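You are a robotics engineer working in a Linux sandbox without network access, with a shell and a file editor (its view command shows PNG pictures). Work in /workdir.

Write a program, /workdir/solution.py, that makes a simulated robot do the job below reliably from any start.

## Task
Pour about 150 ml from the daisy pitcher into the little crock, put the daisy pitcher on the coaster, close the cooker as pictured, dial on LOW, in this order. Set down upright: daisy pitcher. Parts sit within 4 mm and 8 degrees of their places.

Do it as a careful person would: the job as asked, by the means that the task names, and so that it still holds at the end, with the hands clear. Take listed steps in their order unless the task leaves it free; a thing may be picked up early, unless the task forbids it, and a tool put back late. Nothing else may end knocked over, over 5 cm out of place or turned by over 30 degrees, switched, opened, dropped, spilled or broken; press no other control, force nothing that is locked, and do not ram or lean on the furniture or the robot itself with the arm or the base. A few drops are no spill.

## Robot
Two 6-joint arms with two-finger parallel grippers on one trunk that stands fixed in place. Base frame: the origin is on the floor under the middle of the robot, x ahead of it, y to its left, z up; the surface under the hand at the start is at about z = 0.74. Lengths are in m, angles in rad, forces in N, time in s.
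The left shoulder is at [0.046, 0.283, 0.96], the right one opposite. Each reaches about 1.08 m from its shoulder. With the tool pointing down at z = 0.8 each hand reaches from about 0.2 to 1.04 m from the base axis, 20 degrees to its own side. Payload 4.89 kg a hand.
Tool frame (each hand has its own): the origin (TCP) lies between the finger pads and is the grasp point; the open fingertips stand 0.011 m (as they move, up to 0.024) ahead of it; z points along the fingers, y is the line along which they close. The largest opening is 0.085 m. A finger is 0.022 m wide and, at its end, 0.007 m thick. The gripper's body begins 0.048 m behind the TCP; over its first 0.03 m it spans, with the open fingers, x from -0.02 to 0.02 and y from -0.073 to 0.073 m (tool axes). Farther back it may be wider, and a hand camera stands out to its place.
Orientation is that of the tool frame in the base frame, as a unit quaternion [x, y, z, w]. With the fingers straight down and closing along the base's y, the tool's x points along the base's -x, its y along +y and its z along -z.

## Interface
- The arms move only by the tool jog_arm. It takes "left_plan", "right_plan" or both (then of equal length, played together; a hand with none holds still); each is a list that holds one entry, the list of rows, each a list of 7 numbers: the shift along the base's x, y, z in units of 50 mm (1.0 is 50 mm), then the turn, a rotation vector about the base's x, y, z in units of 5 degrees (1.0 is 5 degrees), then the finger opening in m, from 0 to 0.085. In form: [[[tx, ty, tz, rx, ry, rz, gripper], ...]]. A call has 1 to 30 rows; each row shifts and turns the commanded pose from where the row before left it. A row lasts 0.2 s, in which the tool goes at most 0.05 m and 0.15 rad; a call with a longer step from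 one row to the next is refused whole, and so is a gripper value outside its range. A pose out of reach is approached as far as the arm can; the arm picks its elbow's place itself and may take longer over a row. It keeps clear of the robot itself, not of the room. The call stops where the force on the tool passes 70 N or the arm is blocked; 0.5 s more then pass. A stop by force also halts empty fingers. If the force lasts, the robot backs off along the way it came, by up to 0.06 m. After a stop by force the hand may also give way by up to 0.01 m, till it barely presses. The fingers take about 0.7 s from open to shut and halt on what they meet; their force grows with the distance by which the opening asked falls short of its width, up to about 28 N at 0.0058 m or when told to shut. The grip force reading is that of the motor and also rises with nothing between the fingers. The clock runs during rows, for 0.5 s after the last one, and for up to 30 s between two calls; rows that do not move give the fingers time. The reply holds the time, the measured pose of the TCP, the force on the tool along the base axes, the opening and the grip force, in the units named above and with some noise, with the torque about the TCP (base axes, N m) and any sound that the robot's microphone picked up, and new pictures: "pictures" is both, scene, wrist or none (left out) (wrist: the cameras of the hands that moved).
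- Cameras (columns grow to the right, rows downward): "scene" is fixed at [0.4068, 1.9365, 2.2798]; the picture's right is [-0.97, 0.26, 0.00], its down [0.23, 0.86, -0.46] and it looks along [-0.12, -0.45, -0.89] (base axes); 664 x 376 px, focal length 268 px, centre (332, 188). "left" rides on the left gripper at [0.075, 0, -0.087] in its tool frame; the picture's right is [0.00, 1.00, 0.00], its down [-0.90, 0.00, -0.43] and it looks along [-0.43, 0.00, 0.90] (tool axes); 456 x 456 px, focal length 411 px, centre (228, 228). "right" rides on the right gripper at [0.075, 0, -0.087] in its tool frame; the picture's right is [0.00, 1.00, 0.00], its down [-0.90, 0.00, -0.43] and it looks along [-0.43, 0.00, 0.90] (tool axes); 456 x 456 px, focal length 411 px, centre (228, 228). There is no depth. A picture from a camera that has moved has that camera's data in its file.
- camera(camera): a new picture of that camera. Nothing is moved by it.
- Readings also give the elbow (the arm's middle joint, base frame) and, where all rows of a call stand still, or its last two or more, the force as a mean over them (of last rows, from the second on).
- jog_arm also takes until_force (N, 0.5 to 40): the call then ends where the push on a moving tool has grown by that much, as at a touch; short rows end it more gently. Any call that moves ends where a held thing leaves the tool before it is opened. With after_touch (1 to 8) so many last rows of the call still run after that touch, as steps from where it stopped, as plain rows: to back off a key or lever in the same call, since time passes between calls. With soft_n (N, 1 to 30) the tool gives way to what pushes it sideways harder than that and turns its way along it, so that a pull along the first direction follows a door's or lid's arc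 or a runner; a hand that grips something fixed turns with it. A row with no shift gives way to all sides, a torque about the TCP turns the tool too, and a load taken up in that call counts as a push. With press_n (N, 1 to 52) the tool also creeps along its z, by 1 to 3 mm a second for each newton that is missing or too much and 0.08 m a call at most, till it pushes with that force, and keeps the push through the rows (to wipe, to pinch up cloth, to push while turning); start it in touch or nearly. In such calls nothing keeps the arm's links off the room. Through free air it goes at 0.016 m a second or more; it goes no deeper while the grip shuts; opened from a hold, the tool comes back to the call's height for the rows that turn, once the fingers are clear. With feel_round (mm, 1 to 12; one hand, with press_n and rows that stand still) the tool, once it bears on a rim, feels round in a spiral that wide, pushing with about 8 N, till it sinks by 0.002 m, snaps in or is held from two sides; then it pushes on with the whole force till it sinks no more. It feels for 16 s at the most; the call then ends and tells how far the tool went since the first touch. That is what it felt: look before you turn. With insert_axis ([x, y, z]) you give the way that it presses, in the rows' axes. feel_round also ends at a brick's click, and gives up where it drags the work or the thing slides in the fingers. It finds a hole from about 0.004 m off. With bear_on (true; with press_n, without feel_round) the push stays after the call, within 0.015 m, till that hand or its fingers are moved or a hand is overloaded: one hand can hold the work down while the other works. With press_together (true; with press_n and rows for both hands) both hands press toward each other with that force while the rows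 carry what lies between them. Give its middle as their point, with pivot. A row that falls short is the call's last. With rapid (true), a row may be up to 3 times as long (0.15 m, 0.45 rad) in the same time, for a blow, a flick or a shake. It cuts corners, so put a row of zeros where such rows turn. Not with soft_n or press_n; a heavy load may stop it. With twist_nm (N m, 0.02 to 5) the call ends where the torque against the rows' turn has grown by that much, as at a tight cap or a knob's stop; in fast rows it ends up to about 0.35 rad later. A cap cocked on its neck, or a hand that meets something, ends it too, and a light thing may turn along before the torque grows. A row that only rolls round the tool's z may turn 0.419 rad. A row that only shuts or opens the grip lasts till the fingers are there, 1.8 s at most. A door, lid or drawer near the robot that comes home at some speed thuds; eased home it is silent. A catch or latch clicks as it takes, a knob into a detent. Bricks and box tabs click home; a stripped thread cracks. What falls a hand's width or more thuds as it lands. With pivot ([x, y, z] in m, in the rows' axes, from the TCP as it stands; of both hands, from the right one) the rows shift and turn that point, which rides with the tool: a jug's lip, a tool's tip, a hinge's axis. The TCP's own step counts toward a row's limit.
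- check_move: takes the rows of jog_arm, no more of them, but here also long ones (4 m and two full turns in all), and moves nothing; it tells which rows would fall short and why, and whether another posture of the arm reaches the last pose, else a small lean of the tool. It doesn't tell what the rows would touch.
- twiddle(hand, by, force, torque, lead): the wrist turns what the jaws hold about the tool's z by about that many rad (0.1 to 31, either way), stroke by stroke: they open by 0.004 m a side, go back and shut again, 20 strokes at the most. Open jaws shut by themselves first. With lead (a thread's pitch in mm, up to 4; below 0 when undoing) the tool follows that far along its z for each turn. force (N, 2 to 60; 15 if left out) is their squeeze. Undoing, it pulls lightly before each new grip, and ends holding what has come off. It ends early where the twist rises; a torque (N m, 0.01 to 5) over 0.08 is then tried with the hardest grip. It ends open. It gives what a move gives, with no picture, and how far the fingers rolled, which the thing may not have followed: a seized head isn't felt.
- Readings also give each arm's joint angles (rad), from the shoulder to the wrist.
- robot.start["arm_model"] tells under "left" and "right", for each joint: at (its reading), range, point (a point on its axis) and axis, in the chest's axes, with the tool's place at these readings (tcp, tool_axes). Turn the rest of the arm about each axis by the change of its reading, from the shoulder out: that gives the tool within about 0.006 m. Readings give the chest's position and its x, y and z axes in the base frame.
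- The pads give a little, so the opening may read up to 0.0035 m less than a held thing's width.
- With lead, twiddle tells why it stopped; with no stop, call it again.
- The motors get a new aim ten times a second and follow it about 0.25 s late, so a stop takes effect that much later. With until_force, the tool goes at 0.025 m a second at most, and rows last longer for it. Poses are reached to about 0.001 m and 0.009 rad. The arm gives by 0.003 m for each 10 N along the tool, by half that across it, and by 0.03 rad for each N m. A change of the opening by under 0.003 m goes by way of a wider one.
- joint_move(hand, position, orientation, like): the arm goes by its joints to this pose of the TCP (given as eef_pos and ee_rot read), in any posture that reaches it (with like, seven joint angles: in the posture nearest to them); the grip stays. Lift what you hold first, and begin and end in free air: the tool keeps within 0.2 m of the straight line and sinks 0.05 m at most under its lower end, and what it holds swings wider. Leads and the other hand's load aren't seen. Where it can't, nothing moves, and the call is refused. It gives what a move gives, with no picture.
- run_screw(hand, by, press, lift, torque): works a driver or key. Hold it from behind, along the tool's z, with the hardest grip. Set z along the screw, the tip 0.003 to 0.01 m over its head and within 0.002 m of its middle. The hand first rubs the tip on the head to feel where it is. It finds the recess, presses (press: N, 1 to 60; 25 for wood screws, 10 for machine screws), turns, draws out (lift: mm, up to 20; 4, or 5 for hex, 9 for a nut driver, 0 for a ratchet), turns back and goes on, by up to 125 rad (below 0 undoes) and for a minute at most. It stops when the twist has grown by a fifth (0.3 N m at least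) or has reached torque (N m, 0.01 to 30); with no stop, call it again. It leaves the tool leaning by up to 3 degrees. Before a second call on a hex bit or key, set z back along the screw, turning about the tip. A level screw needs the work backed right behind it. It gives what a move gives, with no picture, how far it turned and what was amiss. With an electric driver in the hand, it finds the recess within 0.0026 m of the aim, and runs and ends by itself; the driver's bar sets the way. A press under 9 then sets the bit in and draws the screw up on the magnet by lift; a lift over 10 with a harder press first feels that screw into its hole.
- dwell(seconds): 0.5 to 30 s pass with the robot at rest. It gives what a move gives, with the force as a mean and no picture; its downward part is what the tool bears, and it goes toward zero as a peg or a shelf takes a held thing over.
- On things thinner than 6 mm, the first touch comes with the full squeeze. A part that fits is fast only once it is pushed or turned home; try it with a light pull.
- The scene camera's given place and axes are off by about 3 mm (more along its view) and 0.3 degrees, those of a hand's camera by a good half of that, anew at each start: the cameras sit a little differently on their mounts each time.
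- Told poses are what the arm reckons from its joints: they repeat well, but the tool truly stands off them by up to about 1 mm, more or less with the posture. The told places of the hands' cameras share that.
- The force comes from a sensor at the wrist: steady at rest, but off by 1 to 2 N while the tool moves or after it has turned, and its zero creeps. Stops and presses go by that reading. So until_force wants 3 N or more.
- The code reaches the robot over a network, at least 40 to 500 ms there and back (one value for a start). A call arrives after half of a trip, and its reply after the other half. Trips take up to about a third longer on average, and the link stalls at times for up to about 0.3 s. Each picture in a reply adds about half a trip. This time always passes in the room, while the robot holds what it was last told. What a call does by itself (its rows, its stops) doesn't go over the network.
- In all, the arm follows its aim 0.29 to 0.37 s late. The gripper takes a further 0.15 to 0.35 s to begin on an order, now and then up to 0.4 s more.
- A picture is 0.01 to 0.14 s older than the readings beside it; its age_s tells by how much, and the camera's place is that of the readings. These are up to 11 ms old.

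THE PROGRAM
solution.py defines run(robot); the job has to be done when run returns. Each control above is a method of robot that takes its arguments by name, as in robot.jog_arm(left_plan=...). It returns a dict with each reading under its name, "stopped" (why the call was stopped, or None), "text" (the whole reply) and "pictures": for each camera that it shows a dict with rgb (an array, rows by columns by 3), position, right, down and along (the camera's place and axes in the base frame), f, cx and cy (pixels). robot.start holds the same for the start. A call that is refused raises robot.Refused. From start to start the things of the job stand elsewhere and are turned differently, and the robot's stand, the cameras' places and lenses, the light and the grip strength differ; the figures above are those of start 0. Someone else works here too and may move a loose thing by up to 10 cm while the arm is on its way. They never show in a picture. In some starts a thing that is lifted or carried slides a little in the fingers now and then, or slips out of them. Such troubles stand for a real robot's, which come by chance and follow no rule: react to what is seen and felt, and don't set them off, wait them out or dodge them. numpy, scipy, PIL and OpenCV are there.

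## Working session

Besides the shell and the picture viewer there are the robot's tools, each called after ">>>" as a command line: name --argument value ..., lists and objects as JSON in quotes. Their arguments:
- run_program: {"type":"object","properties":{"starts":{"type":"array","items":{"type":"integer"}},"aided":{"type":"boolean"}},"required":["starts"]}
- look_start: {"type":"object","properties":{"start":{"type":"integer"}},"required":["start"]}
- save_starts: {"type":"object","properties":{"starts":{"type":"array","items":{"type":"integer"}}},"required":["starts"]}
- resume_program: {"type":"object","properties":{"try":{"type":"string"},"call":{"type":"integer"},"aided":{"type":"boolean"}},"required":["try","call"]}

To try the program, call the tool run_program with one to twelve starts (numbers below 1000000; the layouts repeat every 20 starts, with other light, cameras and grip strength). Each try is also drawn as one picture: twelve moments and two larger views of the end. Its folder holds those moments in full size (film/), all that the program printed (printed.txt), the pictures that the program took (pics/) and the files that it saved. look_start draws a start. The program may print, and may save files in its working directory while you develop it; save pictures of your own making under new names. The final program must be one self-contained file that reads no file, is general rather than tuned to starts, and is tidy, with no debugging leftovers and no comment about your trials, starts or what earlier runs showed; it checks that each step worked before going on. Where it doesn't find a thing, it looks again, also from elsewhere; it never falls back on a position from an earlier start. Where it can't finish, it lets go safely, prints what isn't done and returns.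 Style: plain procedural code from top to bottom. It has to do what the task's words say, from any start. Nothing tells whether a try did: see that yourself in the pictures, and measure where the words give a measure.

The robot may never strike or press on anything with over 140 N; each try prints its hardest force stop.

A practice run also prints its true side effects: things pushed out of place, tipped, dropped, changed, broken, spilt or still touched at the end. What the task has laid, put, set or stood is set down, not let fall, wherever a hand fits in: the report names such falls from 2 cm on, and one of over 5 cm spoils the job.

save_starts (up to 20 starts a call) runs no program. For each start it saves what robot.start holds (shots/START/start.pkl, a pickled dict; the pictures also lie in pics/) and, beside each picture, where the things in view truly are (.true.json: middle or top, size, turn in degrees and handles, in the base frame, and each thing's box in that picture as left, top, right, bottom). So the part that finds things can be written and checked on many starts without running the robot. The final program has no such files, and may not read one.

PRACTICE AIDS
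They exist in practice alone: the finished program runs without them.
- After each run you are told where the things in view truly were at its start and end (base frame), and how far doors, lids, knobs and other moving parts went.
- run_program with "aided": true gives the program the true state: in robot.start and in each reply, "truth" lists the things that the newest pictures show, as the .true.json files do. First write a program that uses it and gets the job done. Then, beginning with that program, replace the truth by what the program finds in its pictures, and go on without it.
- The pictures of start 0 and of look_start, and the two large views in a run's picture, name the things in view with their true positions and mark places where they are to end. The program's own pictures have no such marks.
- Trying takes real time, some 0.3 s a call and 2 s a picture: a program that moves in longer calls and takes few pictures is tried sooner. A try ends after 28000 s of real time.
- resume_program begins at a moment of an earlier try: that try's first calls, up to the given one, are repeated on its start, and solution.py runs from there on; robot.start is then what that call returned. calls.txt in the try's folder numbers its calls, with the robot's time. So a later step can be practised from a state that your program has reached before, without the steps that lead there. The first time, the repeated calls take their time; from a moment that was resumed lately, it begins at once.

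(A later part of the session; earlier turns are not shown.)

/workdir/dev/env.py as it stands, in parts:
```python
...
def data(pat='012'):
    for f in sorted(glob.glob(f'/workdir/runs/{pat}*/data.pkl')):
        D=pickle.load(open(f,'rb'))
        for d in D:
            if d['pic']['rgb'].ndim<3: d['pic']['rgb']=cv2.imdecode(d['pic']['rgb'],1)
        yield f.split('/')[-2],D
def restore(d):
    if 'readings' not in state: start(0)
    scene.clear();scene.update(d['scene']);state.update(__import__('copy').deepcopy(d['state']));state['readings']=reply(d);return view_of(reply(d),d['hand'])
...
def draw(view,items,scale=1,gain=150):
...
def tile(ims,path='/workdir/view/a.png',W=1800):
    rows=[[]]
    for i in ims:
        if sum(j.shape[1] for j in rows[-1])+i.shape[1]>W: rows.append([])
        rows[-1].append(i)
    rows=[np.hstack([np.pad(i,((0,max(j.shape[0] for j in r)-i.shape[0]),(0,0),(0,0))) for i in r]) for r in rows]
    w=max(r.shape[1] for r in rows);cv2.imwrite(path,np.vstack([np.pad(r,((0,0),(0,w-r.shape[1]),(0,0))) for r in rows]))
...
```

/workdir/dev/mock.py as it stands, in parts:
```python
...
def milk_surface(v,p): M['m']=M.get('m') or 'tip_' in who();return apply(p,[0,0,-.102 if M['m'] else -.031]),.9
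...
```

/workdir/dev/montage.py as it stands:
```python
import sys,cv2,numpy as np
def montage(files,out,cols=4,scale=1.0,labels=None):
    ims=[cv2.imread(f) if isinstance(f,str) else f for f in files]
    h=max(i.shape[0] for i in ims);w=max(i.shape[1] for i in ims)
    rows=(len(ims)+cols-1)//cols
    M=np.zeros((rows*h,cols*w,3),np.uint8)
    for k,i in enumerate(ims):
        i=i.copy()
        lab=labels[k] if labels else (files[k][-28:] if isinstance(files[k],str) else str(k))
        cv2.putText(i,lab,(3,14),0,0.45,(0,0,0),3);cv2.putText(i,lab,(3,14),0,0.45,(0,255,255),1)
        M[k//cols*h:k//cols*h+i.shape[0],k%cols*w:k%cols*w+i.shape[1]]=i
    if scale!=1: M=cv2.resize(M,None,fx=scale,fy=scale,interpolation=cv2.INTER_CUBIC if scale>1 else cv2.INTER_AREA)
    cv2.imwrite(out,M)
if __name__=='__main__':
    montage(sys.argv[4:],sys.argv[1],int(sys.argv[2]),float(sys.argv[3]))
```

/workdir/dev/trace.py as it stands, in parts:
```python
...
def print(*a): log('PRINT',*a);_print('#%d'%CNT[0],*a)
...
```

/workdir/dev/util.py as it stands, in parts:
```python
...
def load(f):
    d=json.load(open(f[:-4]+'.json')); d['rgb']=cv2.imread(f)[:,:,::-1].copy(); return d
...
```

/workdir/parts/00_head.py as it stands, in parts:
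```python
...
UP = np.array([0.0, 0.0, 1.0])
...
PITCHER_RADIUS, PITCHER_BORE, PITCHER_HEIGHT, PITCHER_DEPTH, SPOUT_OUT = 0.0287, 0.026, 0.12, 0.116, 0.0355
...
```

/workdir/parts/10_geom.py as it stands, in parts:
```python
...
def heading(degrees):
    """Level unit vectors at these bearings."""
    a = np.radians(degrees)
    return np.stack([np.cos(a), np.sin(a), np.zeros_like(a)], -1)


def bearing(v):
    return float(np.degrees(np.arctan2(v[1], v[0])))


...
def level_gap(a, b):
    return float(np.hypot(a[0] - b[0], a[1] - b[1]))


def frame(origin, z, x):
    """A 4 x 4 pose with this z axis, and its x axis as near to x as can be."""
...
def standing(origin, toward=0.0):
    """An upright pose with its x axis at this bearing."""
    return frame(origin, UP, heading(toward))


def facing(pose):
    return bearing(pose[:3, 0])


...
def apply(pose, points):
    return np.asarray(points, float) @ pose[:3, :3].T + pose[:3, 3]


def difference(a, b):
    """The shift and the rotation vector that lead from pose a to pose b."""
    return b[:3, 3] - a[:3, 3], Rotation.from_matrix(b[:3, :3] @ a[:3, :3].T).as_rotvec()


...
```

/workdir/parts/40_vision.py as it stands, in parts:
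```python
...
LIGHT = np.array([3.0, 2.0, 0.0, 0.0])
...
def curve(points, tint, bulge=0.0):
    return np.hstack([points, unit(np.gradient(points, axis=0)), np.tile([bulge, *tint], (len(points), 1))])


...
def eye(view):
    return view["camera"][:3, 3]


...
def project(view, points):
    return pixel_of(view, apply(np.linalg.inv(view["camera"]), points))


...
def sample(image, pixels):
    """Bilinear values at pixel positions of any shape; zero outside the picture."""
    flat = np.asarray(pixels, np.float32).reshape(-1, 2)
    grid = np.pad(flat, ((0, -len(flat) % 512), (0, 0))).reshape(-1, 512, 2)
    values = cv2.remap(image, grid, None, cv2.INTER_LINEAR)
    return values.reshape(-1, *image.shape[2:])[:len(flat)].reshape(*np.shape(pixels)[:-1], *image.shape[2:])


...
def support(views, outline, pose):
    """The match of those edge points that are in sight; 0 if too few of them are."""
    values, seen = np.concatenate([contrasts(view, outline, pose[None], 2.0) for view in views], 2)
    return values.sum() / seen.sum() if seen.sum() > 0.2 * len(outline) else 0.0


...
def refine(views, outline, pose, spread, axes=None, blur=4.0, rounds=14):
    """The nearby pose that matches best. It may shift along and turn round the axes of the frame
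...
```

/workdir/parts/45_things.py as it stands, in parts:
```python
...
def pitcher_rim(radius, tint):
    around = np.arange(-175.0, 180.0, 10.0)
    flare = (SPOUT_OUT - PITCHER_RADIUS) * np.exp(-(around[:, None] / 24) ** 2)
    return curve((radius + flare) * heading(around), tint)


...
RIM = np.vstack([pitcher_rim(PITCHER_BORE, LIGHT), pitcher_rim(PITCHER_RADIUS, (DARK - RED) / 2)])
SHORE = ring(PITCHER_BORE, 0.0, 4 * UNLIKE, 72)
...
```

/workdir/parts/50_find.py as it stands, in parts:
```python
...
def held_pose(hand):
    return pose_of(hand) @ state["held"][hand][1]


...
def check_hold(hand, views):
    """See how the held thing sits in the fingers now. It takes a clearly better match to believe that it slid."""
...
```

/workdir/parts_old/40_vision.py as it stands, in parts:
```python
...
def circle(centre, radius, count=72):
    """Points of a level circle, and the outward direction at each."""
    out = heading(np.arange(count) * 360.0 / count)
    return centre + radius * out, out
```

View /workdir/view/a.png

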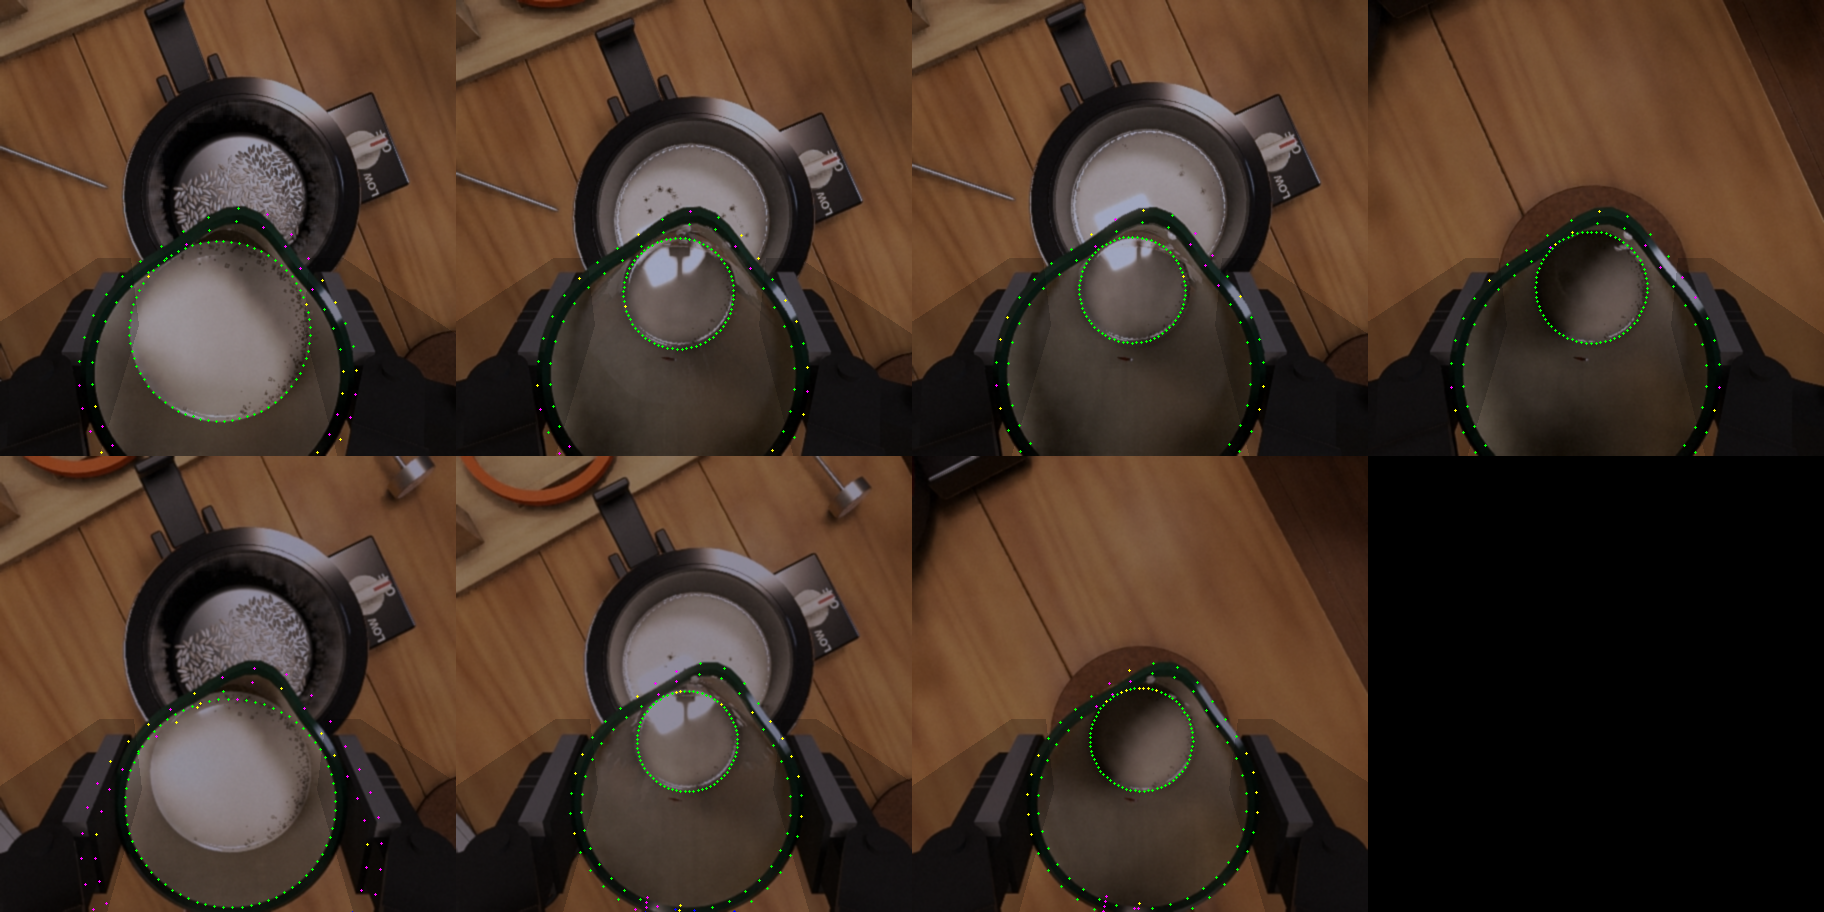

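```bash
cd /workdir && sed -n '/^  \.25 /,/^  \.40 /p' runs/016_start68/log.txt | cut -c1-150; grep -H "#.*check_hold" runs/01[56]*/log.txt | awk '{print}' | sed 's/runs.01._start//; s/.log.txt//' | cut -c1-150 | grep -v "pitcher"; ls runs/016_start68; cat runs/016_start68/calls.txt | sed -n 25,32p | cut -c1-200
```

```text
  .25 86.6 l11 [0.8052, 0.147, 0.8315] F[-0.6, 0.7, -0.3] w0.0852 0 pour>lift_pitcher>take 
  .26 88.6 l4 [0.8053, 0.1471, 0.8315] F[-0.3, 1.2, 0.0] w0.0581 26 pour>lift_pitcher>take>set_grip 
  .27 91.7 l12 [0.8052, 0.1476, 0.9792] F[-0.3, 0.1, -4.3] w0.0581 27 pour>lift_pitcher>raise_pitcher 
  .28 94.2 l9 [0.6944, 0.0367, 0.9786] F[1.1, 1.3, -3.3] w0.0581 27 pour>carry_pitcher 
  .29 100.3 r26 [0.5164, 0.0167, 0.9994] F[-1.1, -0.7, 0.3] w0.0852 0 pour>watch>look_at>travel 
  .30 101.2 r1 [0.5164, 0.0166, 0.9995] F[-1.0, -0.7, 0.2] w0.0852 0 pour>watch>look_at 
#30 101 confirm cooker True sup 0.78 d[-2.2 -0.1  0. ] err [-2.2 -0.4] tilt 0.0/0 (0.1s)
  .31 107.3 r26 [0.4073, -0.5131, 1.2201] F[-0.3, 0.1, 0.0] w0.0852 0 pour>carry_pitcher>park>travel 
  .32 108.4 l2 [0.6946, 0.038, 0.9796] F[0.6, 1.2, -3.9] w0.0581 26 pour>carry_pitcher 
  .33 109.3 l1 [0.6946, 0.0379, 0.9795] F[0.7, 1.1, -3.4] w0.0581 27 pour>inspect_pitcher 
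#33 109 check_hold pitcher sup [0.79] d[-8.3 -0.2 22.2] r[ 0.6  0.  -1.3] err [ 0.9 -0.2 -0.1] tilt 0.3/0 (0.3s)
#33 109 milk_surface 0.82 off 2.5 (0.2s)
#33 109 inspect_pitcher 173 ml err [3.3 0.7 0.8] tilt 2.7/0 (0.5s)
  .34 110.7 l1 [0.6947, 0.0376, 0.9934] F[0.5, 0.8, -3.7] w0.0581 27 pour>tip_pitcher 
  .35 113.3 l10 [0.6907, 0.0373, 0.9635] F[-1.9, 0.9, -4.0] w0.0581 26 pour>tip_pitcher 
  .36 120.0 l30 [0.6682, 0.0354, 0.9214] F[-3.9, 2.0, -4.5] w0.0581 27 pour>tip_pitcher 
  .37 122.1 l7 [0.6682, 0.0354, 0.9214] F[-4.1, 1.9, -3.7] w0.0581 26 pour>tip_pitcher 
  .38 126.9 l21 [0.6953, 0.0377, 0.9936] F[0.7, -0.2, -2.2] w0.0581 27 pour>tip_pitcher 
  .39 127.8 l1 [0.6953, 0.0377, 0.9936] F[1.0, 0.3, -2.0] w0.0581 27 pour>tip_pitcher>inspect_pitcher 
#39 128 check_hold pitcher sup [0.7] d[-0.1  0.1  0.6] r[ 0.5 -0.  -0.9] err [3.4 1.7 0.5] tilt 0.1/4 (0.2s)
#39 128 milk_surface 0.89 off 1.1 (0.1s)
#39 128 inspect_pitcher 13 ml err [3.4 1.7 0.5] tilt 0.1/4 (0.4s)
#39 128 tip_pitcher [-173.3   36.4   82. ] -> 22 (0.6s)
  .40 129.1 l1 [0.6952, 0.0376, 1.0027] F[0.6, 1.3, -2.2] w0.0581 27 pour>raise_pitcher 
60:#93 267 check_hold seal sup [0.56, 0.6] d[-0.7 -0.3  1. ] r[ 3.2 -1.1 -0.3] err [-0.1  0.5 -3.2] tilt 3.5/0 (0.6s)
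60:#114 330 check_hold lid sup [0.58, 0.39] d[ 1.7 -0.   1.1] r[-0.1 -3.   0.1] err [ 0.2 -0.6  0.1] tilt 3.1/1 (0.6s)
60:#169 478 check_hold thermometer sup [0.57, 0.56] d[-0.3 -0.2  2. ] r[ 0.5 -1.6 -1. ] err [ 2.4  2.  -0.7] tilt 91.6/2 (0.2s)
61:#91 264 check_hold seal sup [0.57, 0.57] d[ 1.  -0.1 -1.4] r[-0.  -0.7 -0.1] err [-0.8  0.4 -0.2] tilt 0.8/0 (0.5s)
61:#111 322 check_hold lid sup [0.64, 0.26] d[ 0.6  0.  -1.5] r[ 0.1 -1.7  0.6] err [ 0.6 -0.1  0.7] tilt 1.9/0 (0.5s)
61:#165 481 check_hold thermometer sup [0.64, 0.56] d[-3.2  0.2  0.8] r[ 0.5 -2.1 -0.7] err [3.7 1.5 1.1] tilt 91.9/1 (0.2s)
65:#74 216 check_hold seal sup [0.59, 0.57] d[ 0.7 -0.1 -0.5] r[ 0.1 -0.3 -0.3] err [-0.6 -0.1 -0.1] tilt 0.3/0 (0.7s)
65:#94 269 check_hold lid sup [0.54, 0.24] d[ 1.8 -0.2 -1.5] r[ 0.1 -0.9 -0.1] err [-0.  -0.9  1.3] tilt 0.9/1 (0.6s)
65:#145 406 check_hold thermometer sup [0.64, 0.45] d[2.6 0.2 3.1] r[-0.   1.7 -0.6] err [ 2.2 -1.  -2.5] tilt 88.2/1 (0.2s)
63:#70 221 check_hold seal sup [0.47, 0.5] d[ 0.6 -0.2 -0.9] r[ 0. -0. -0.] err [-1.  -0.6  1.2] tilt 0.1/1 (1.0s)
63:#90 274 check_hold lid sup [0.51, 0.42] d[ 0.2 -0.1 -0.9] r[0. 0. 0.] err [0.4 0.5 1.3] tilt 0.0/0 (0.4s)
63:#140 407 check_hold thermometer sup [0.92, 0.97] d[-0.1  0.  -0.3] r[-0.2 -0.9  0.4] err [ 0.  -0.4  0. ] tilt 90.8/1 (0.2s)
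64:#71 211 check_hold seal sup [0.41, 0.42] d[ 1.1 -0.2 -1.8] r[ 0. -0. -0.] err [-1.3  0.2  0.2] tilt 0.3/0 (0.9s)
64:#91 262 check_hold lid sup [0.49, 0.45] d[-1.1  0.1 -0.2] r[ 0.  0. -0.] err [0.5 0.5 0.9] tilt 0.2/0 (0.6s)
64:#140 390 check_hold thermometer sup [0.84, 0.9] d[ 0.5 -0.2 -0.6] r[-0.3 -0.   0.4] err [-0.1  1.3 -0.3] tilt 89.9/0 (0.2s)
66:#87 277 check_hold seal sup [0.43, 0.22] d[0. 0. 0.] r[0. 0. 0.] err [-0.8  0.8 -1.5] tilt 0.2/1 (0.8s)
66:#117 362 check_hold lid sup [0.39, 0.54] d[-0.4  0.1  2.5] r[ 0. -0.  0.] err [ 1.7 -0.4 -1.7] tilt 0.1/0 (0.5s)
66:#190 557 check_hold thermometer sup [0.96, 0.94] d[-0.4  0.   1.7] r[-0.1 -0.8  0.5] err [-0.3 -0.1 -1.7] tilt 90.9/1 (0.3s)
67:#78 246 check_hold seal sup [0.48, 0.51] d[-0.1 -0.1 -1.6] r[-0. -0.  0.] err [-1.   0.3  0.1] tilt 0.3/0 (0.9s)
67:#101 309 check_hold lid sup [0.45, 0.65] d[0.7 0.4 0.7] r[-0.  0.  0.] err [-0.3  0.5 -0.5] tilt 0.3/0 (0.5s)
67:#153 450 check_hold thermometer sup [0.9, 0.96] d[ 0.1  0.  -0.5] r[-0.  -1.1  0.1] err [-1.2  0.2 -1. ] tilt 91.0/1 (0.3s)
68:#66 196 check_hold seal sup [0.44, 0.47] d[ 0.6 -0.1 -1.1] r[ 0.  0. -0.] err [-0.4  0.8  0. ] tilt 0.0/0 (0.9s)
68:#87 262 check_hold lid sup [0.44, 0.47] d[ 0.1 -0.1  1.1] r[ 0.  0. -0.] err [ 0.8 -0.1 -0.5] tilt 0.3/1 (0.6s)
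68:#135 386 check_hold thermometer sup [0.93, 0.87] d[ 0.   0.3 -0.9] r[ 0.1 -2.  -0.2] err [0.8 0.5 0.5] tilt 92.2/1 (0.2s)
70:#134 409 check_hold seal sup [0.43, 0.47] d[ 0.8 -0.2 -1.2] r[-0. -0. -0.] err [-0.9  0.6  0.1] tilt 0.5/1 (1.1s)
70:#157 472 check_hold lid sup [0.51, 0.38] d[-0.5 -0.   2. ] r[ 0. -0.  0.] err [ 0.6 -0.2 -0.9] tilt 0.1/0 (0.7s)
70:#222 650 check_hold thermometer sup [0.91, 0.93] d[-0.5 -0.   0.5] r[-0.2 -1.   0.5] err [ 0.6 -0.3 -0.8] tilt 91.1/1 (0.4s)
75:#93 272 check_hold seal sup [0.39, 0.38] d[ 0.7  0.2 -0.9] r[-0. -0. -0.] err [ 0.2 -0.2 -1.4] tilt 0.4/1 (0.9s)
75:#114 330 check_hold lid sup [0.48, 0.51] d[-0.1  0.2 -0.5] r[ 0. -0.  0.] err [ 1.1 -0.8  1.6] tilt 0.3/0 (0.4s)
77:#67 197 check_hold seal sup [0.4, 0.49] d[ 1.3 -0.2 -1.7] r[-0. -0.  0.] err [-1.   0.6  1.1] tilt 0.3/0 (0.9s)
77:#87 249 check_hold lid sup [0.45, 0.27] d[-0.2  0.   1.1] r[ 0. -0. -0.] err [ 0.2 -0.1 -1.8] tilt 0.6/1 (0.6s)
77:#158 442 check_hold thermometer sup [0.92, 0.75] d[-0.2 -0.1 -0.1] r[ 0.1 -0.9 -0.4] err [-1.1 -0.3 -1.4] tilt 91.1/1 (0.3s)
calls.txt
data.pkl
end.pkl
film
film.png
log.txt
pics
printed.txt
solution.py
25 86.6 s jog_arm
26 88.6 s jog_arm
27 91.7 s jog_arm
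28 94.2 s jog_arm
29 100.3 s jog_arm
30 101.2 s jog_arm
31 107.3 s jog_arm
32 108.4 s jog_arm
```

```bash
cd /workdir && export OMP_NUM_THREADS=1 OPENBLAS_NUM_THREADS=1 && grep -H MOVED runs/01[456]*/log.txt | sed 's/runs.01._start//; s/.log.txt//' | cut -c1-110 | head -40; cat > /tmp/a.py <<'E'
exec(open('/workdir/dev/env.py').read())
ims=[]
for pat,ns in (('016_start67',(37,43)),('016_start68',(33,47)),('016_start70',(57,63))):
  for r,D in data(pat):
    for d in D:
        if d['n'] in ns:
            v=restore(d);h=d['hand'];check_hold(h,[v]);p=held_pose(h);t=d['truth']['daisy pitcher']
            m,q=milk_surface(v,p)
            print(r,d['n'],t,(m-p[:3,3])@standing(m,facing(p))[:3,:3],(eye(v)-p[:3,3])@standing(m,facing(p))[:3,:3])
            ims.append(draw(v,[(RIM[::2],p),(SHORE[::3],standing(m))],2,150)[380:,150:750])
tile(ims,W=1830)
E
python3 /tmp/a.py
```

```text
40:#1 0 MOVED coaster [ 0.  0. -3.] since #1 [0.799 0.339 0.743] -135.0 0
40:#2 7 MOVED coaster [0. 0. 3.] since #1 [0.799 0.339 0.746] 45.0 
40:#2 7 MOVED coaster [ 0.  0. -3.] since #2 [0.799 0.339 0.743] -135.0 0
40:#3 8 MOVED coaster [0. 0. 3.] since #2 [0.799 0.339 0.746] 45.0 
40:#7 19 MOVED coaster [ 0.  0. -3.] since #7 [0.799 0.339 0.743] -135.0 0
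40:#8 29 MOVED coaster [0. 0. 3.] since #7 [0.799 0.339 0.746] 45.0 
40:#8 29 MOVED coaster [ 0.  0. -3.] since #8 [0.799 0.339 0.743] -135.0 0
40:#9 30 MOVED coaster [0. 0. 3.] since #8 [0.799 0.339 0.746] 45.0 
40:#9 30 MOVED coaster [ 0.  0. -3.] since #9 [0.799 0.339 0.743] -135.0 0
40:#10 39 MOVED coaster [0. 0. 3.] since #9 [0.799 0.339 0.746] 45.0 
40:#10 39 MOVED coaster [ 0.  0. -3.] since #10 [0.799 0.339 0.743] -135.0 0
40:#11 40 MOVED coaster [0. 0. 3.] since #10 [0.799 0.339 0.746] 45.0 
40:#11 40 MOVED coaster [ 0.  0. -3.] since #11 [0.799 0.339 0.743] -135.0 0
40:#12 54 MOVED coaster [0. 0. 3.] since #11 [0.799 0.339 0.746] 45.0 
40:#12 54 MOVED coaster [ 0.  0. -3.] since #12 [0.799 0.339 0.743] -135.0 0
40:#13 56 MOVED coaster [0. 0. 3.] since #12 [0.799 0.339 0.746] 45.0 
40:#13 56 MOVED coaster [ 0.  0. -3.] since #13 [0.799 0.339 0.743] -135.0 0
40:#14 72 MOVED coaster [0. 0. 3.] since #13 [0.799 0.339 0.746] 45.0 
40:#14 72 MOVED coaster [ 0.  0. -3.] since #14 [0.799 0.339 0.743] -135.0 0
40:#15 73 MOVED coaster [0. 0. 3.] since #14 [0.799 0.339 0.746] 45.0 
40:#15 73 MOVED coaster [ 0.  0. -3.] since #15 [0.799 0.339 0.743] -135.0 0
40:#16 86 MOVED coaster [0. 0. 3.] since #15 [0.799 0.339 0.746] 45.0 
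40:#16 86 MOVED coaster [ 0.  0. -3.] since #16 [0.799 0.339 0.743] -135.0 0
40:#17 87 MOVED coaster [0. 0. 3.] since #16 [0.799 0.339 0.746] 45.0 
40:#17 87 MOVED coaster [ 0.  0. -3.] since #17 [0.799 0.339 0.743] -135.0 0
40:#18 96 MOVED coaster [0. 0. 3.] since #17 [0.799 0.339 0.746] 45.0 
41:#1 0 MOVED coaster [ 0.  0. -3.] since #1 [0.728 0.127 0.743] -135.0 0
41:#2 6 MOVED coaster [0. 0. 3.] since #1 [0.728 0.127 0.746] 45.0 
41:#2 6 MOVED coaster [ 0.  0. -3.] since #2 [0.728 0.127 0.743] -135.0 0
41:#3 8 MOVED coaster [0. 0. 3.] since #2 [0.728 0.127 0.746] 45.0 
41:#7 19 MOVED coaster [ 0.  0. -3.] since #7 [0.728 0.127 0.743] -135.0 0
41:#8 30 MOVED coaster [0. 0. 3.] since #7 [0.728 0.127 0.746] 45.0 
41:#8 30 MOVED coaster [ 0.  0. -3.] since #8 [0.728 0.127 0.743] -135.0 0
41:#9 31 MOVED coaster [0. 0. 3.] since #8 [0.728 0.127 0.746] 45.0 
41:#9 31 MOVED coaster [ 0.  0. -3.] since #9 [0.728 0.127 0.743] -135.0 0
41:#10 39 MOVED coaster [0. 0. 3.] since #9 [0.728 0.127 0.746] 45.0 
41:#10 39 MOVED coaster [ 0.  0. -3.] since #10 [0.728 0.127 0.743] -135.0 0
41:#11 40 MOVED coaster [0. 0. 3.] since #10 [0.728 0.127 0.746] 45.0 
42:#1 0 MOVED coaster [ 0.  0. -3.] since #1 [0.439 0.637 0.743] -136.0 0
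42:#2 6 MOVED coaster [0. 0. 3.] since #1 [0.439 0.637 0.746] 44.0 
016_start67 37 {'name': 'daisy pitcher', 'centre': [0.745, 0.15, 0.945], 'size': [0.092, 0.058, 0.12], 'yaw': -166.0, 'tilt': 1, 'foot_top_z': [0.885, 1.006], 'n': 37} [-0.0025 -0.0003 -0.0366] [0.0334 0.0038 0.0864]
016_start67 43 {'name': 'daisy pitcher', 'centre': [0.74, 0.148, 0.937], 'size': [0.092, 0.058, 0.12], 'yaw': -167.0, 'tilt': 5, 'foot_top_z': [0.874, 1.001], 'n': 43} [ 0.0052 -0.0002 -0.114 ] [0.0275 0.003  0.0892]
016_start68 33 {'name': 'daisy pitcher', 'centre': [0.71, 0.04, 0.924], 'size': [0.092, 0.058, 0.12], 'yaw': -173.0, 'tilt': 0, 'foot_top_z': [0.864, 0.984], 'n': 33} [-0.0016 -0.0003 -0.0343] [0.0323 0.0063 0.1012]
016_start68 47 {'name': 'daisy pitcher', 'centre': [0.742, 0.27, 0.836], 'size': [0.092, 0.058, 0.12], 'yaw': -174.0, 'tilt': 4, 'foot_top_z': [0.773, 0.899], 'n': 47} [ 0.0034  0.0003 -0.1054] [0.0277 0.0051 0.1032]
016_start70 57 {'name': 'daisy pitcher', 'centre': [0.758, 0.018, 0.947], 'size': [0.092, 0.058, 0.12], 'yaw': -62.0, 'tilt': 0, 'foot_top_z': [0.887, 1.007], 'n': 57} [ 0.0004  0.0001 -0.0311] [ 0.0098 -0.0011  0.0881]
016_start70 63 {'name': 'daisy pitcher', 'centre': [0.761, 0.013, 0.931], 'size': [0.092, 0.058, 0.12], 'yaw': -63.0, 'tilt': 18, 'foot_top_z': [0.86, 1.003], 'n': 63} [-0.0031  0.0002 -0.0678] [ 0.0102 -0.0004  0.0881]
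```

View /workdir/view/a.png

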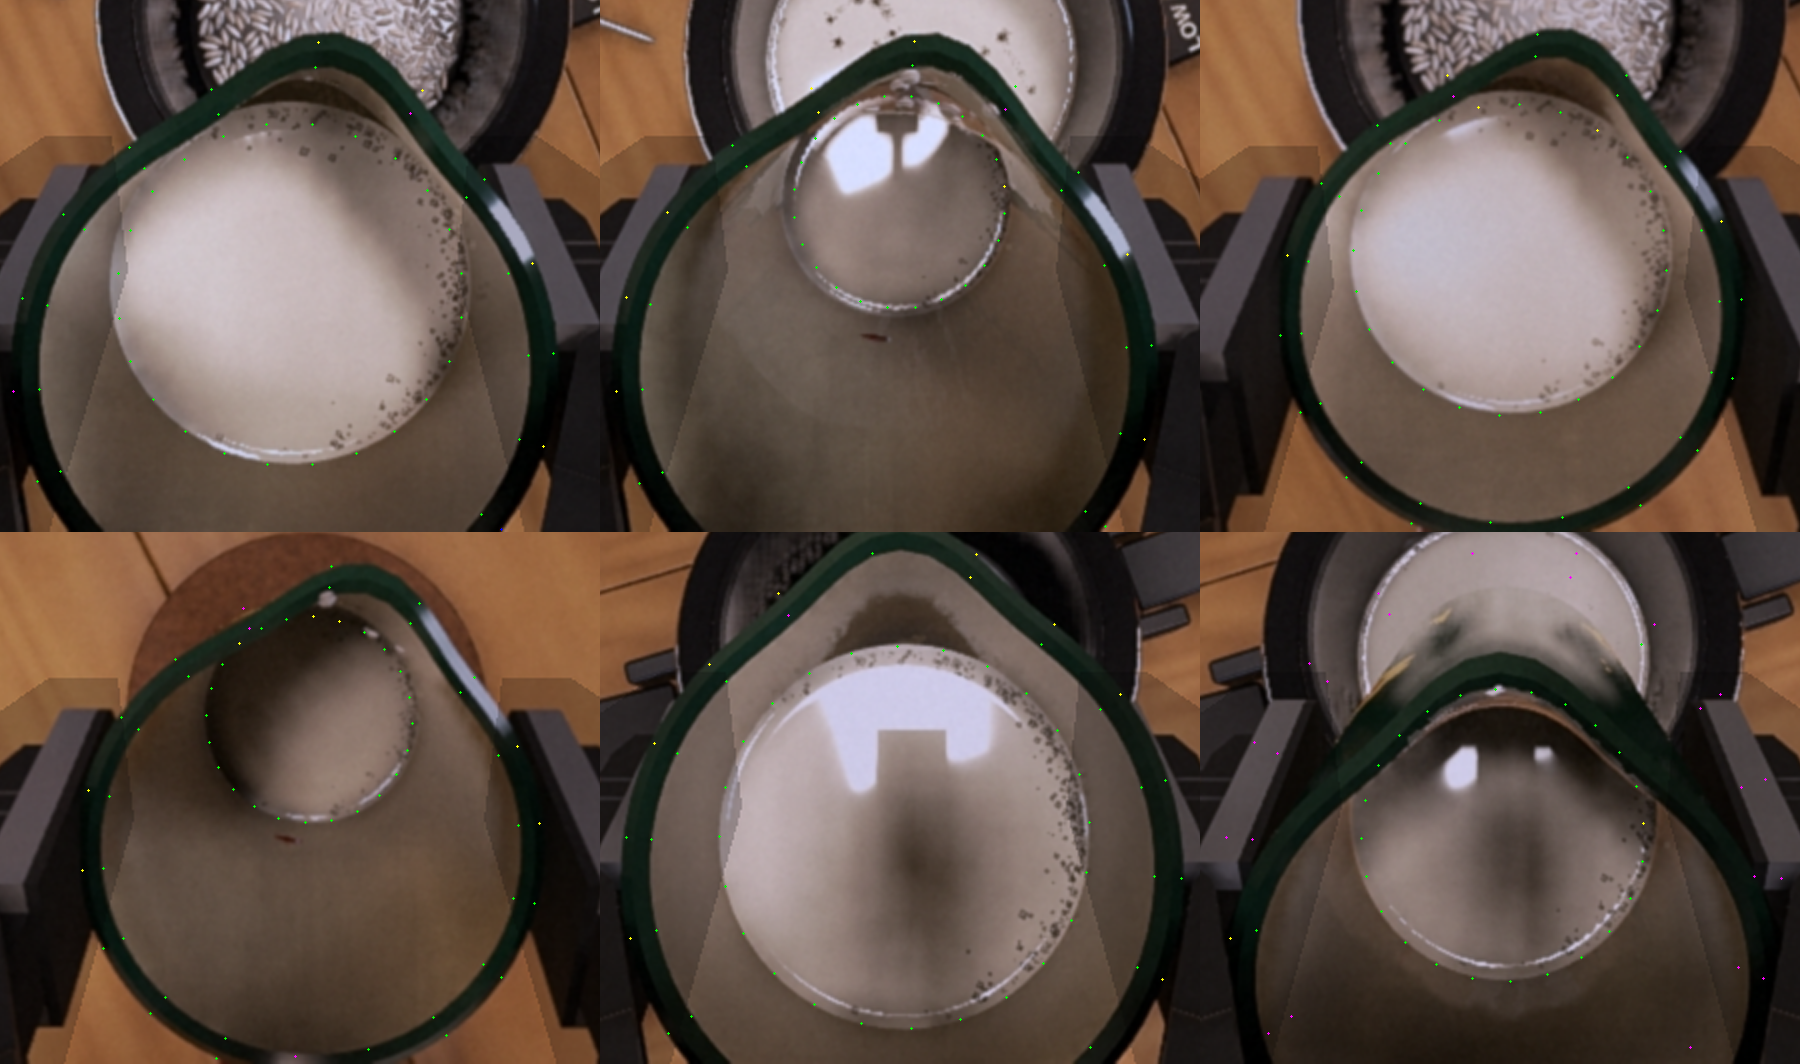

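```bash
cd /workdir && export OMP_NUM_THREADS=1 OPENBLAS_NUM_THREADS=1; grep -H MOVED runs/01[456]*/log.txt | grep -v "coaster \[ *0\. *0\. *-*3\.\]" | sed 's/runs.01._start//; s/.log.txt//' | awk '{print $1,$4,$5,$6,$7,$8,$9,$10,$11}' | cut -c1-70 | head -50; cat > /tmp/a.py <<'E'
exec(open('/workdir/dev/env.py').read())
V=[]
for r,D in data('01[56]'):
    for d in D:
        if d['hand'] in d['state']['held'] and d['state']['held'][d['hand']][0]=='pitcher':
            v=restore(d);h=d['hand'];t=d['truth']['daisy pitcher']
            V.append((r,d['n'],v,held_pose(h),t,d))
pickle.dump(V,open('/tmp/pv.pkl','wb'))
ims=[]
for r,n,v,p,t,d in V:
    if (r[-2:],n) in (('70',57),('63',37),('67',37)):
        restore(d);check_hold(d['hand'],[v]);p=held_pose(d['hand']);p=standing(p[:3,3],t['yaw'])
        A,R=np.meshgrid(np.arange(-180,180,.2),np.arange(.040,.022,-.00006))
        im=np.clip(sample(v['colours'],project(v,apply(p,R[...,None]*heading(A))))[...,2::-1]*[.5,.75,1.1]*200,0,255).astype(np.uint8).copy()
        for rr in (PITCHER_BORE,PITCHER_RADIUS):
            for q in pitcher_rim(rr,LIGHT): cv2.circle(im,(int((bearing(q)+180)*5),int((.04-np.hypot(*q[:2]))/.00006)),2,(0,255,255),-1)
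        ims.append(im);print(r,apply(np.linalg.inv(p),eye(v)))
tile(ims)
E
python3 /tmp/a.py
```

```text
60:#77 daisy pitcher [ 2. -1. -2.] since #76
60:#96 lid seal [ 0. 0. -7.] since #95
60:#109 dial thermometer [2. 2. 0.] since #108 [
60:#131 right lid clip [19. 20. 18.] since #130
60:#142 left lid clip [-7. -8. 13.] since #141
60:#146 left lid clip [-13. -12. 5.] since #145
61:#49 daisy pitcher [ -6. -12. -1.] since #48
61:#75 daisy pitcher [ 0. 3. -2.] since #74
61:#127 right lid clip [19. 20. 18.] since #126
61:#139 left lid clip [-21. -21. 20.] since #138
61:#168 little cooker lid [-2. -2. 0.] since #167
62:#76 daisy pitcher [ 1. -2. -2.] since #75
62:#134 daisy pitcher [ 1. -6. -4.] since #133
62:#161 daisy pitcher [ 0. -5. -3.] since #160
65:#57 daisy pitcher [-1. -5. -3.] since #56 [0.762
65:#77 lid seal [ 0. -1. -3.] since #76
65:#110 right lid clip [20. 20. 18.] since #109
65:#122 left lid clip [-20. -20. 19.] since #121
63:#105 right lid clip [19. 20. 18.] since #104
63:#116 left lid clip [-21. -20. 19.] since #115
64:#74 lid seal [ 0. -1. -3.] since #73
64:#106 right lid clip [20. 19. 19.] since #105
64:#117 left lid clip [-21. -20. 19.] since #116
64:#154 dial thermometer [ 0. -3. 0.] since #153
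66:#133 right lid clip [20. 20. 19.] since #132
66:#144 left lid clip [-8. -7. 13.] since #143
66:#148 left lid clip [-12. -12. 5.] since #147
67:#83 lid seal [ 0. 0. -3.] since #82
67:#118 right lid clip [20. 20. 18.] since #117
67:#129 left lid clip [-19. -20. 18.] since #128
68:#69 lid seal [ 0. -1. -3.] since #68
68:#103 right lid clip [19. 20. 20.] since #102
68:#114 left lid clip [-20. -20. 18.] since #113
68:#151 little cooker lid [ 0. -3. 0.] since
68:#151 dial thermometer [ 0. -3. 0.] since #150
70:#86 daisy pitcher [ 6. -4. -1.] since #85
70:#174 right lid clip [ 8. 9. 14.] since
70:#178 right lid clip [12. 11. 5.] since #177
70:#190 left lid clip [-4. -5. 10.] since #189
70:#194 left lid clip [-8. -7. 6.] since #193
70:#198 left lid clip [-9. -8. 2.] since #197
75:#89 dial thermometer [-2. 3. 0.] since #88 [
75:#96 lid seal [ 0. 0. -4.] since #95
75:#130 right lid clip [ 7. 8. 14.] since
75:#134 right lid clip [12. 12. 5.] since #133
77:#103 right lid clip [-1. 28. 19.] since #102
77:#114 left lid clip [ 0. -29. 19.] since
77:#173 dial thermometer [2. 2. 0.] since #172 [0.537Traceback (most recent call last):
  File "/tmp/a.py", line 5, in <module>
    if d['hand'] in d['state']['held'] and d['state']['held'][d['hand']][0]=='pitcher':
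                    ~~~~~~~~~~^^^^^^^^
KeyError: 'held'
```

View /workdir/view/a.png

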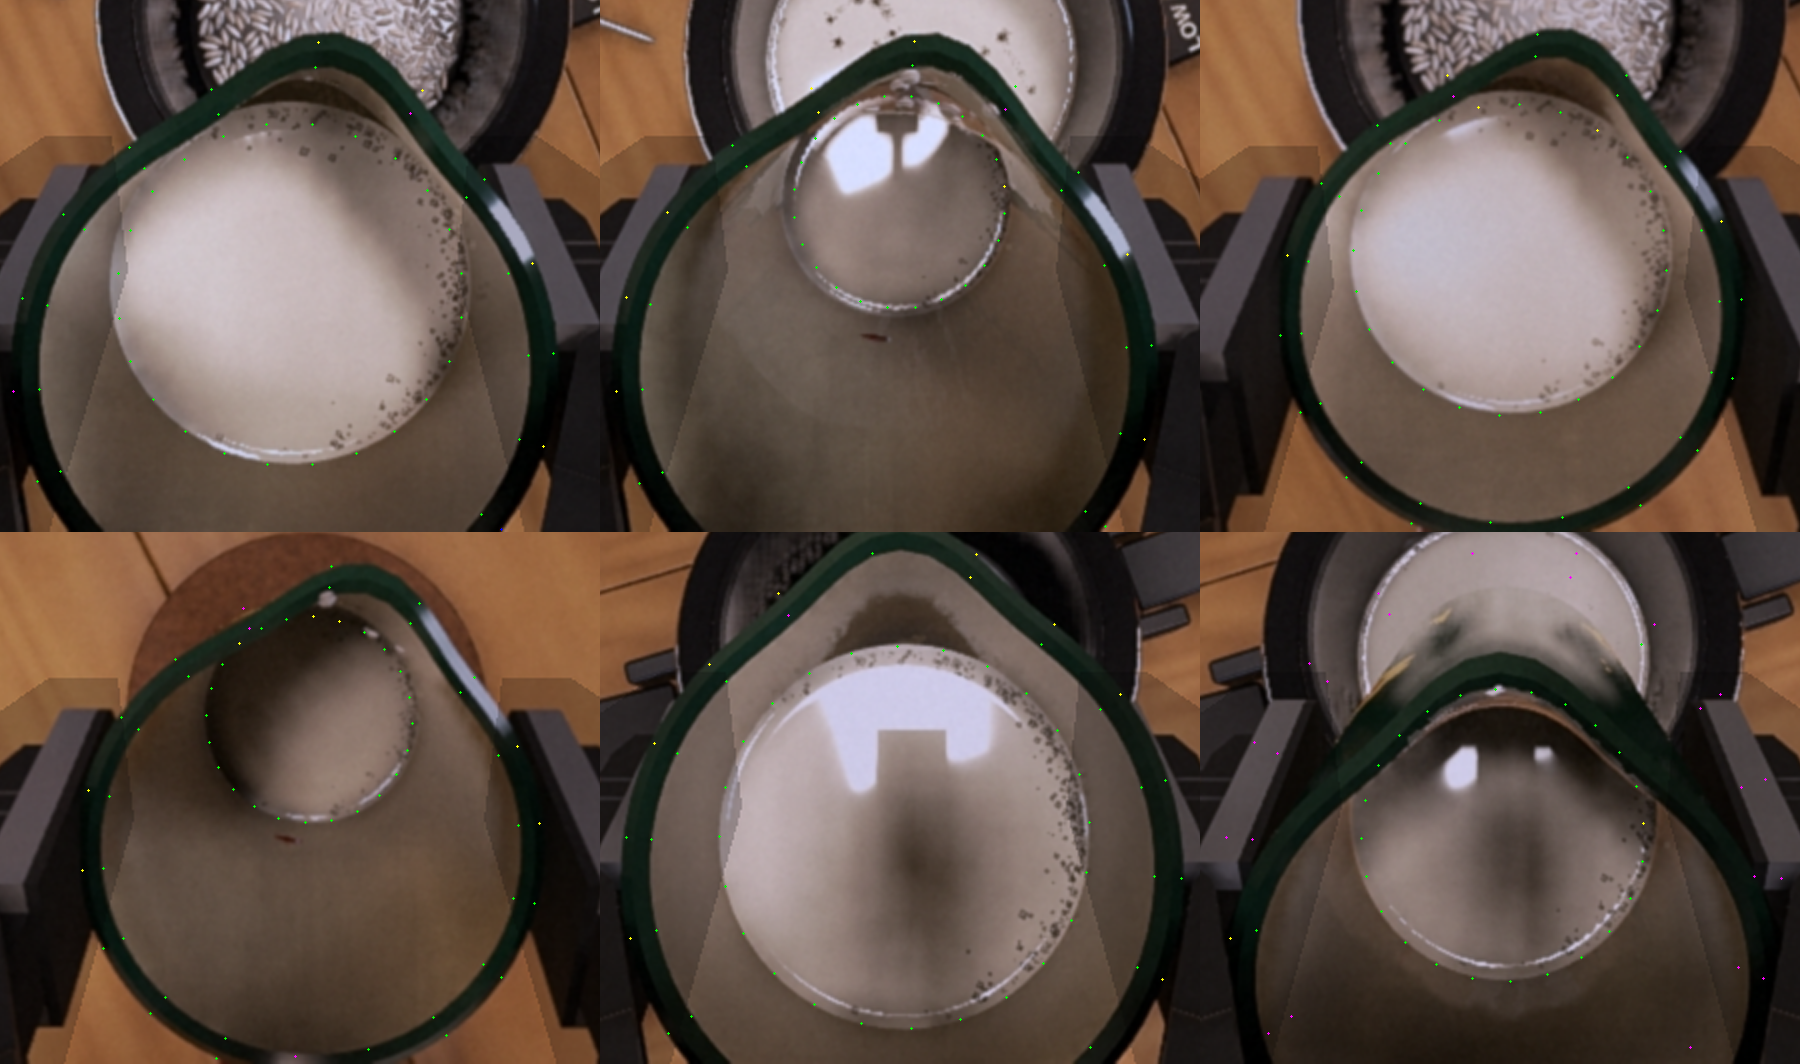

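```bash
cd /workdir && export OMP_NUM_THREADS=1 OPENBLAS_NUM_THREADS=1 && sed -i "s/if d\['hand'\] in d\['state'\]\['held'\] and/if d['hand'] in d['state'].get('held',{}) and/" /tmp/a.py && python3 /tmp/a.py
```

```text
016_start63 [0.0313 0.0011 0.0839]
016_start67 [0.0335 0.0023 0.0864]
016_start70 [ 0.0098 -0.0009  0.0881]
```

View /workdir/view/a.png

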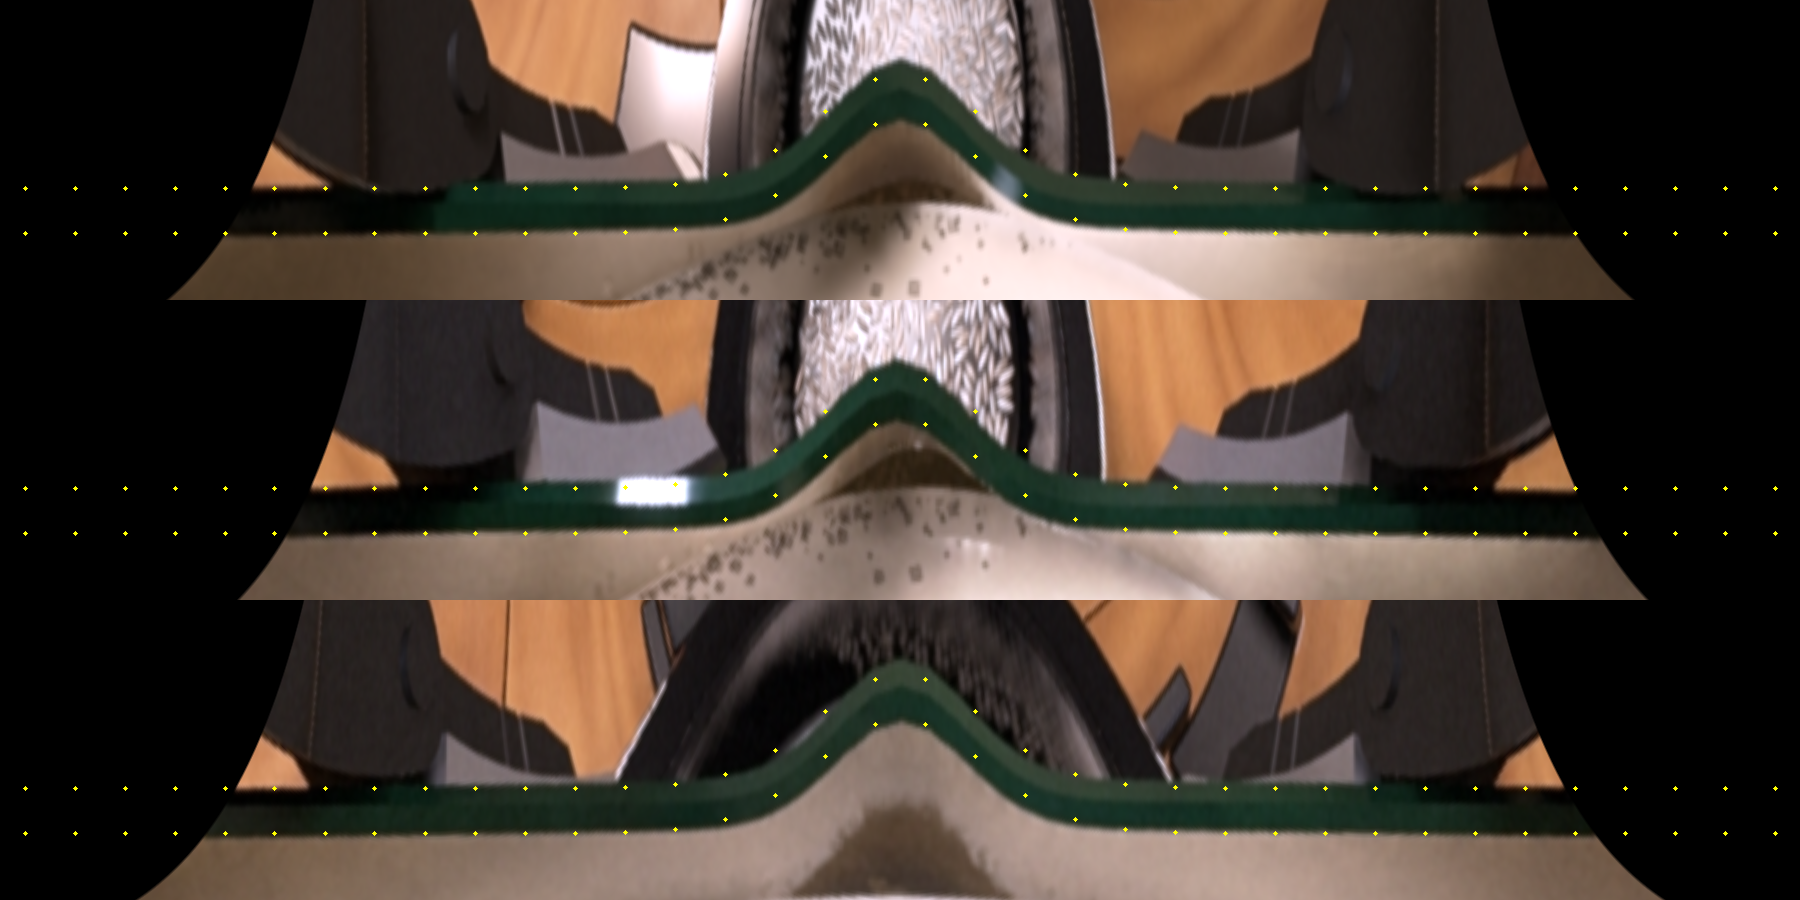

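```bash
cd /workdir && export OMP_NUM_THREADS=1 OPENBLAS_NUM_THREADS=1 && cat > /tmp/b.py <<'E'
exec(open('/workdir/dev/env.py').read())
V=pickle.load(open('/tmp/pv.pkl','rb'))
def rim(r,fl,w,tint,step=5.):
    around=np.arange(-180+step/2,180,step)
    return curve((r+fl*np.exp(-(around[:,None]/w)**2))*heading(around),tint)
# shape fit
G=[x for x in V if x[4].get('tilt',0)==0 and (x[0][-2:],x[1])!=('68',33)][::3]
for fl,w in itertools.product((.0064,.0068,.0072),(21,22.5,24)):
    o=rim(.026,fl,w,LIGHT/2);s=[];T=[]
    for r,n,v,p,t,d in G:
        p=standing(p[:3,3],facing(p));ax=frame(p[:3,3],UP,v['tool'][:3,0])
        q=refine([v],o,p,(.001,.0005,.001,0,0,2),ax,8,18);s.append(support([v],o,q))
        q=refine([v],o,q,(.0003,.0002,.0005,0,3,.3),ax,3,18);T.append(np.degrees(difference(p,q)[1]@ax[:3,1]))
    print(fl,w,'%.3f'%np.mean(s),np.round(T,1))
print(np.array([1000*level_gap(eye(x[2]),x[3][:3,3]) for x in G]).round())
E
python3 /tmp/b.py
```

```text
0.0064 21 0.776 [-0.1  0.4 -1.  -2.1 -0.2  0.1  0.5 -0.6 -0.8]
0.0064 22.5 0.741 [-0.1 -1.2 -2.1 -2.6 -0.6 -0.5  1.9 -1.2 -0.7]
0.0064 24 0.693 [-0.1 -1.4 -1.8 -2.3 -0.4 -0.7 -1.1 -0.9 -2. ]
0.0068 21 0.767 [-0.1 -0.1 -1.9 -2.5 -0.5  0.2  4.9 -0.1 -0.9]
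0.0068 22.5 0.699 [-0.1 -0.6 -0.8 -2.2 -0.  -0.2 -0.6 -2.  -1.7]
0.0068 24 0.676 [-0.1 -0.1 -1.4 -2.1 -0.5 -0.1  1.5 -0.1 -2.4]
0.0072 21 0.697 [-0.1 -0.8 -1.6 -1.6 -0.3 -0.2  2.1 -0.4 -1.9]
0.0072 22.5 0.669 [-0.1 -0.2 -1.5 -2.2 -0.3 -0.1  1.3  0.5 -2.6]
0.0072 24 0.655 [-0.   0.1 -1.3 -4.4  2.2 -0.4 -0.  -1.2 -2.9]
[58. 27. 31. 21. 76. 23. 10. 22. 23.]
```

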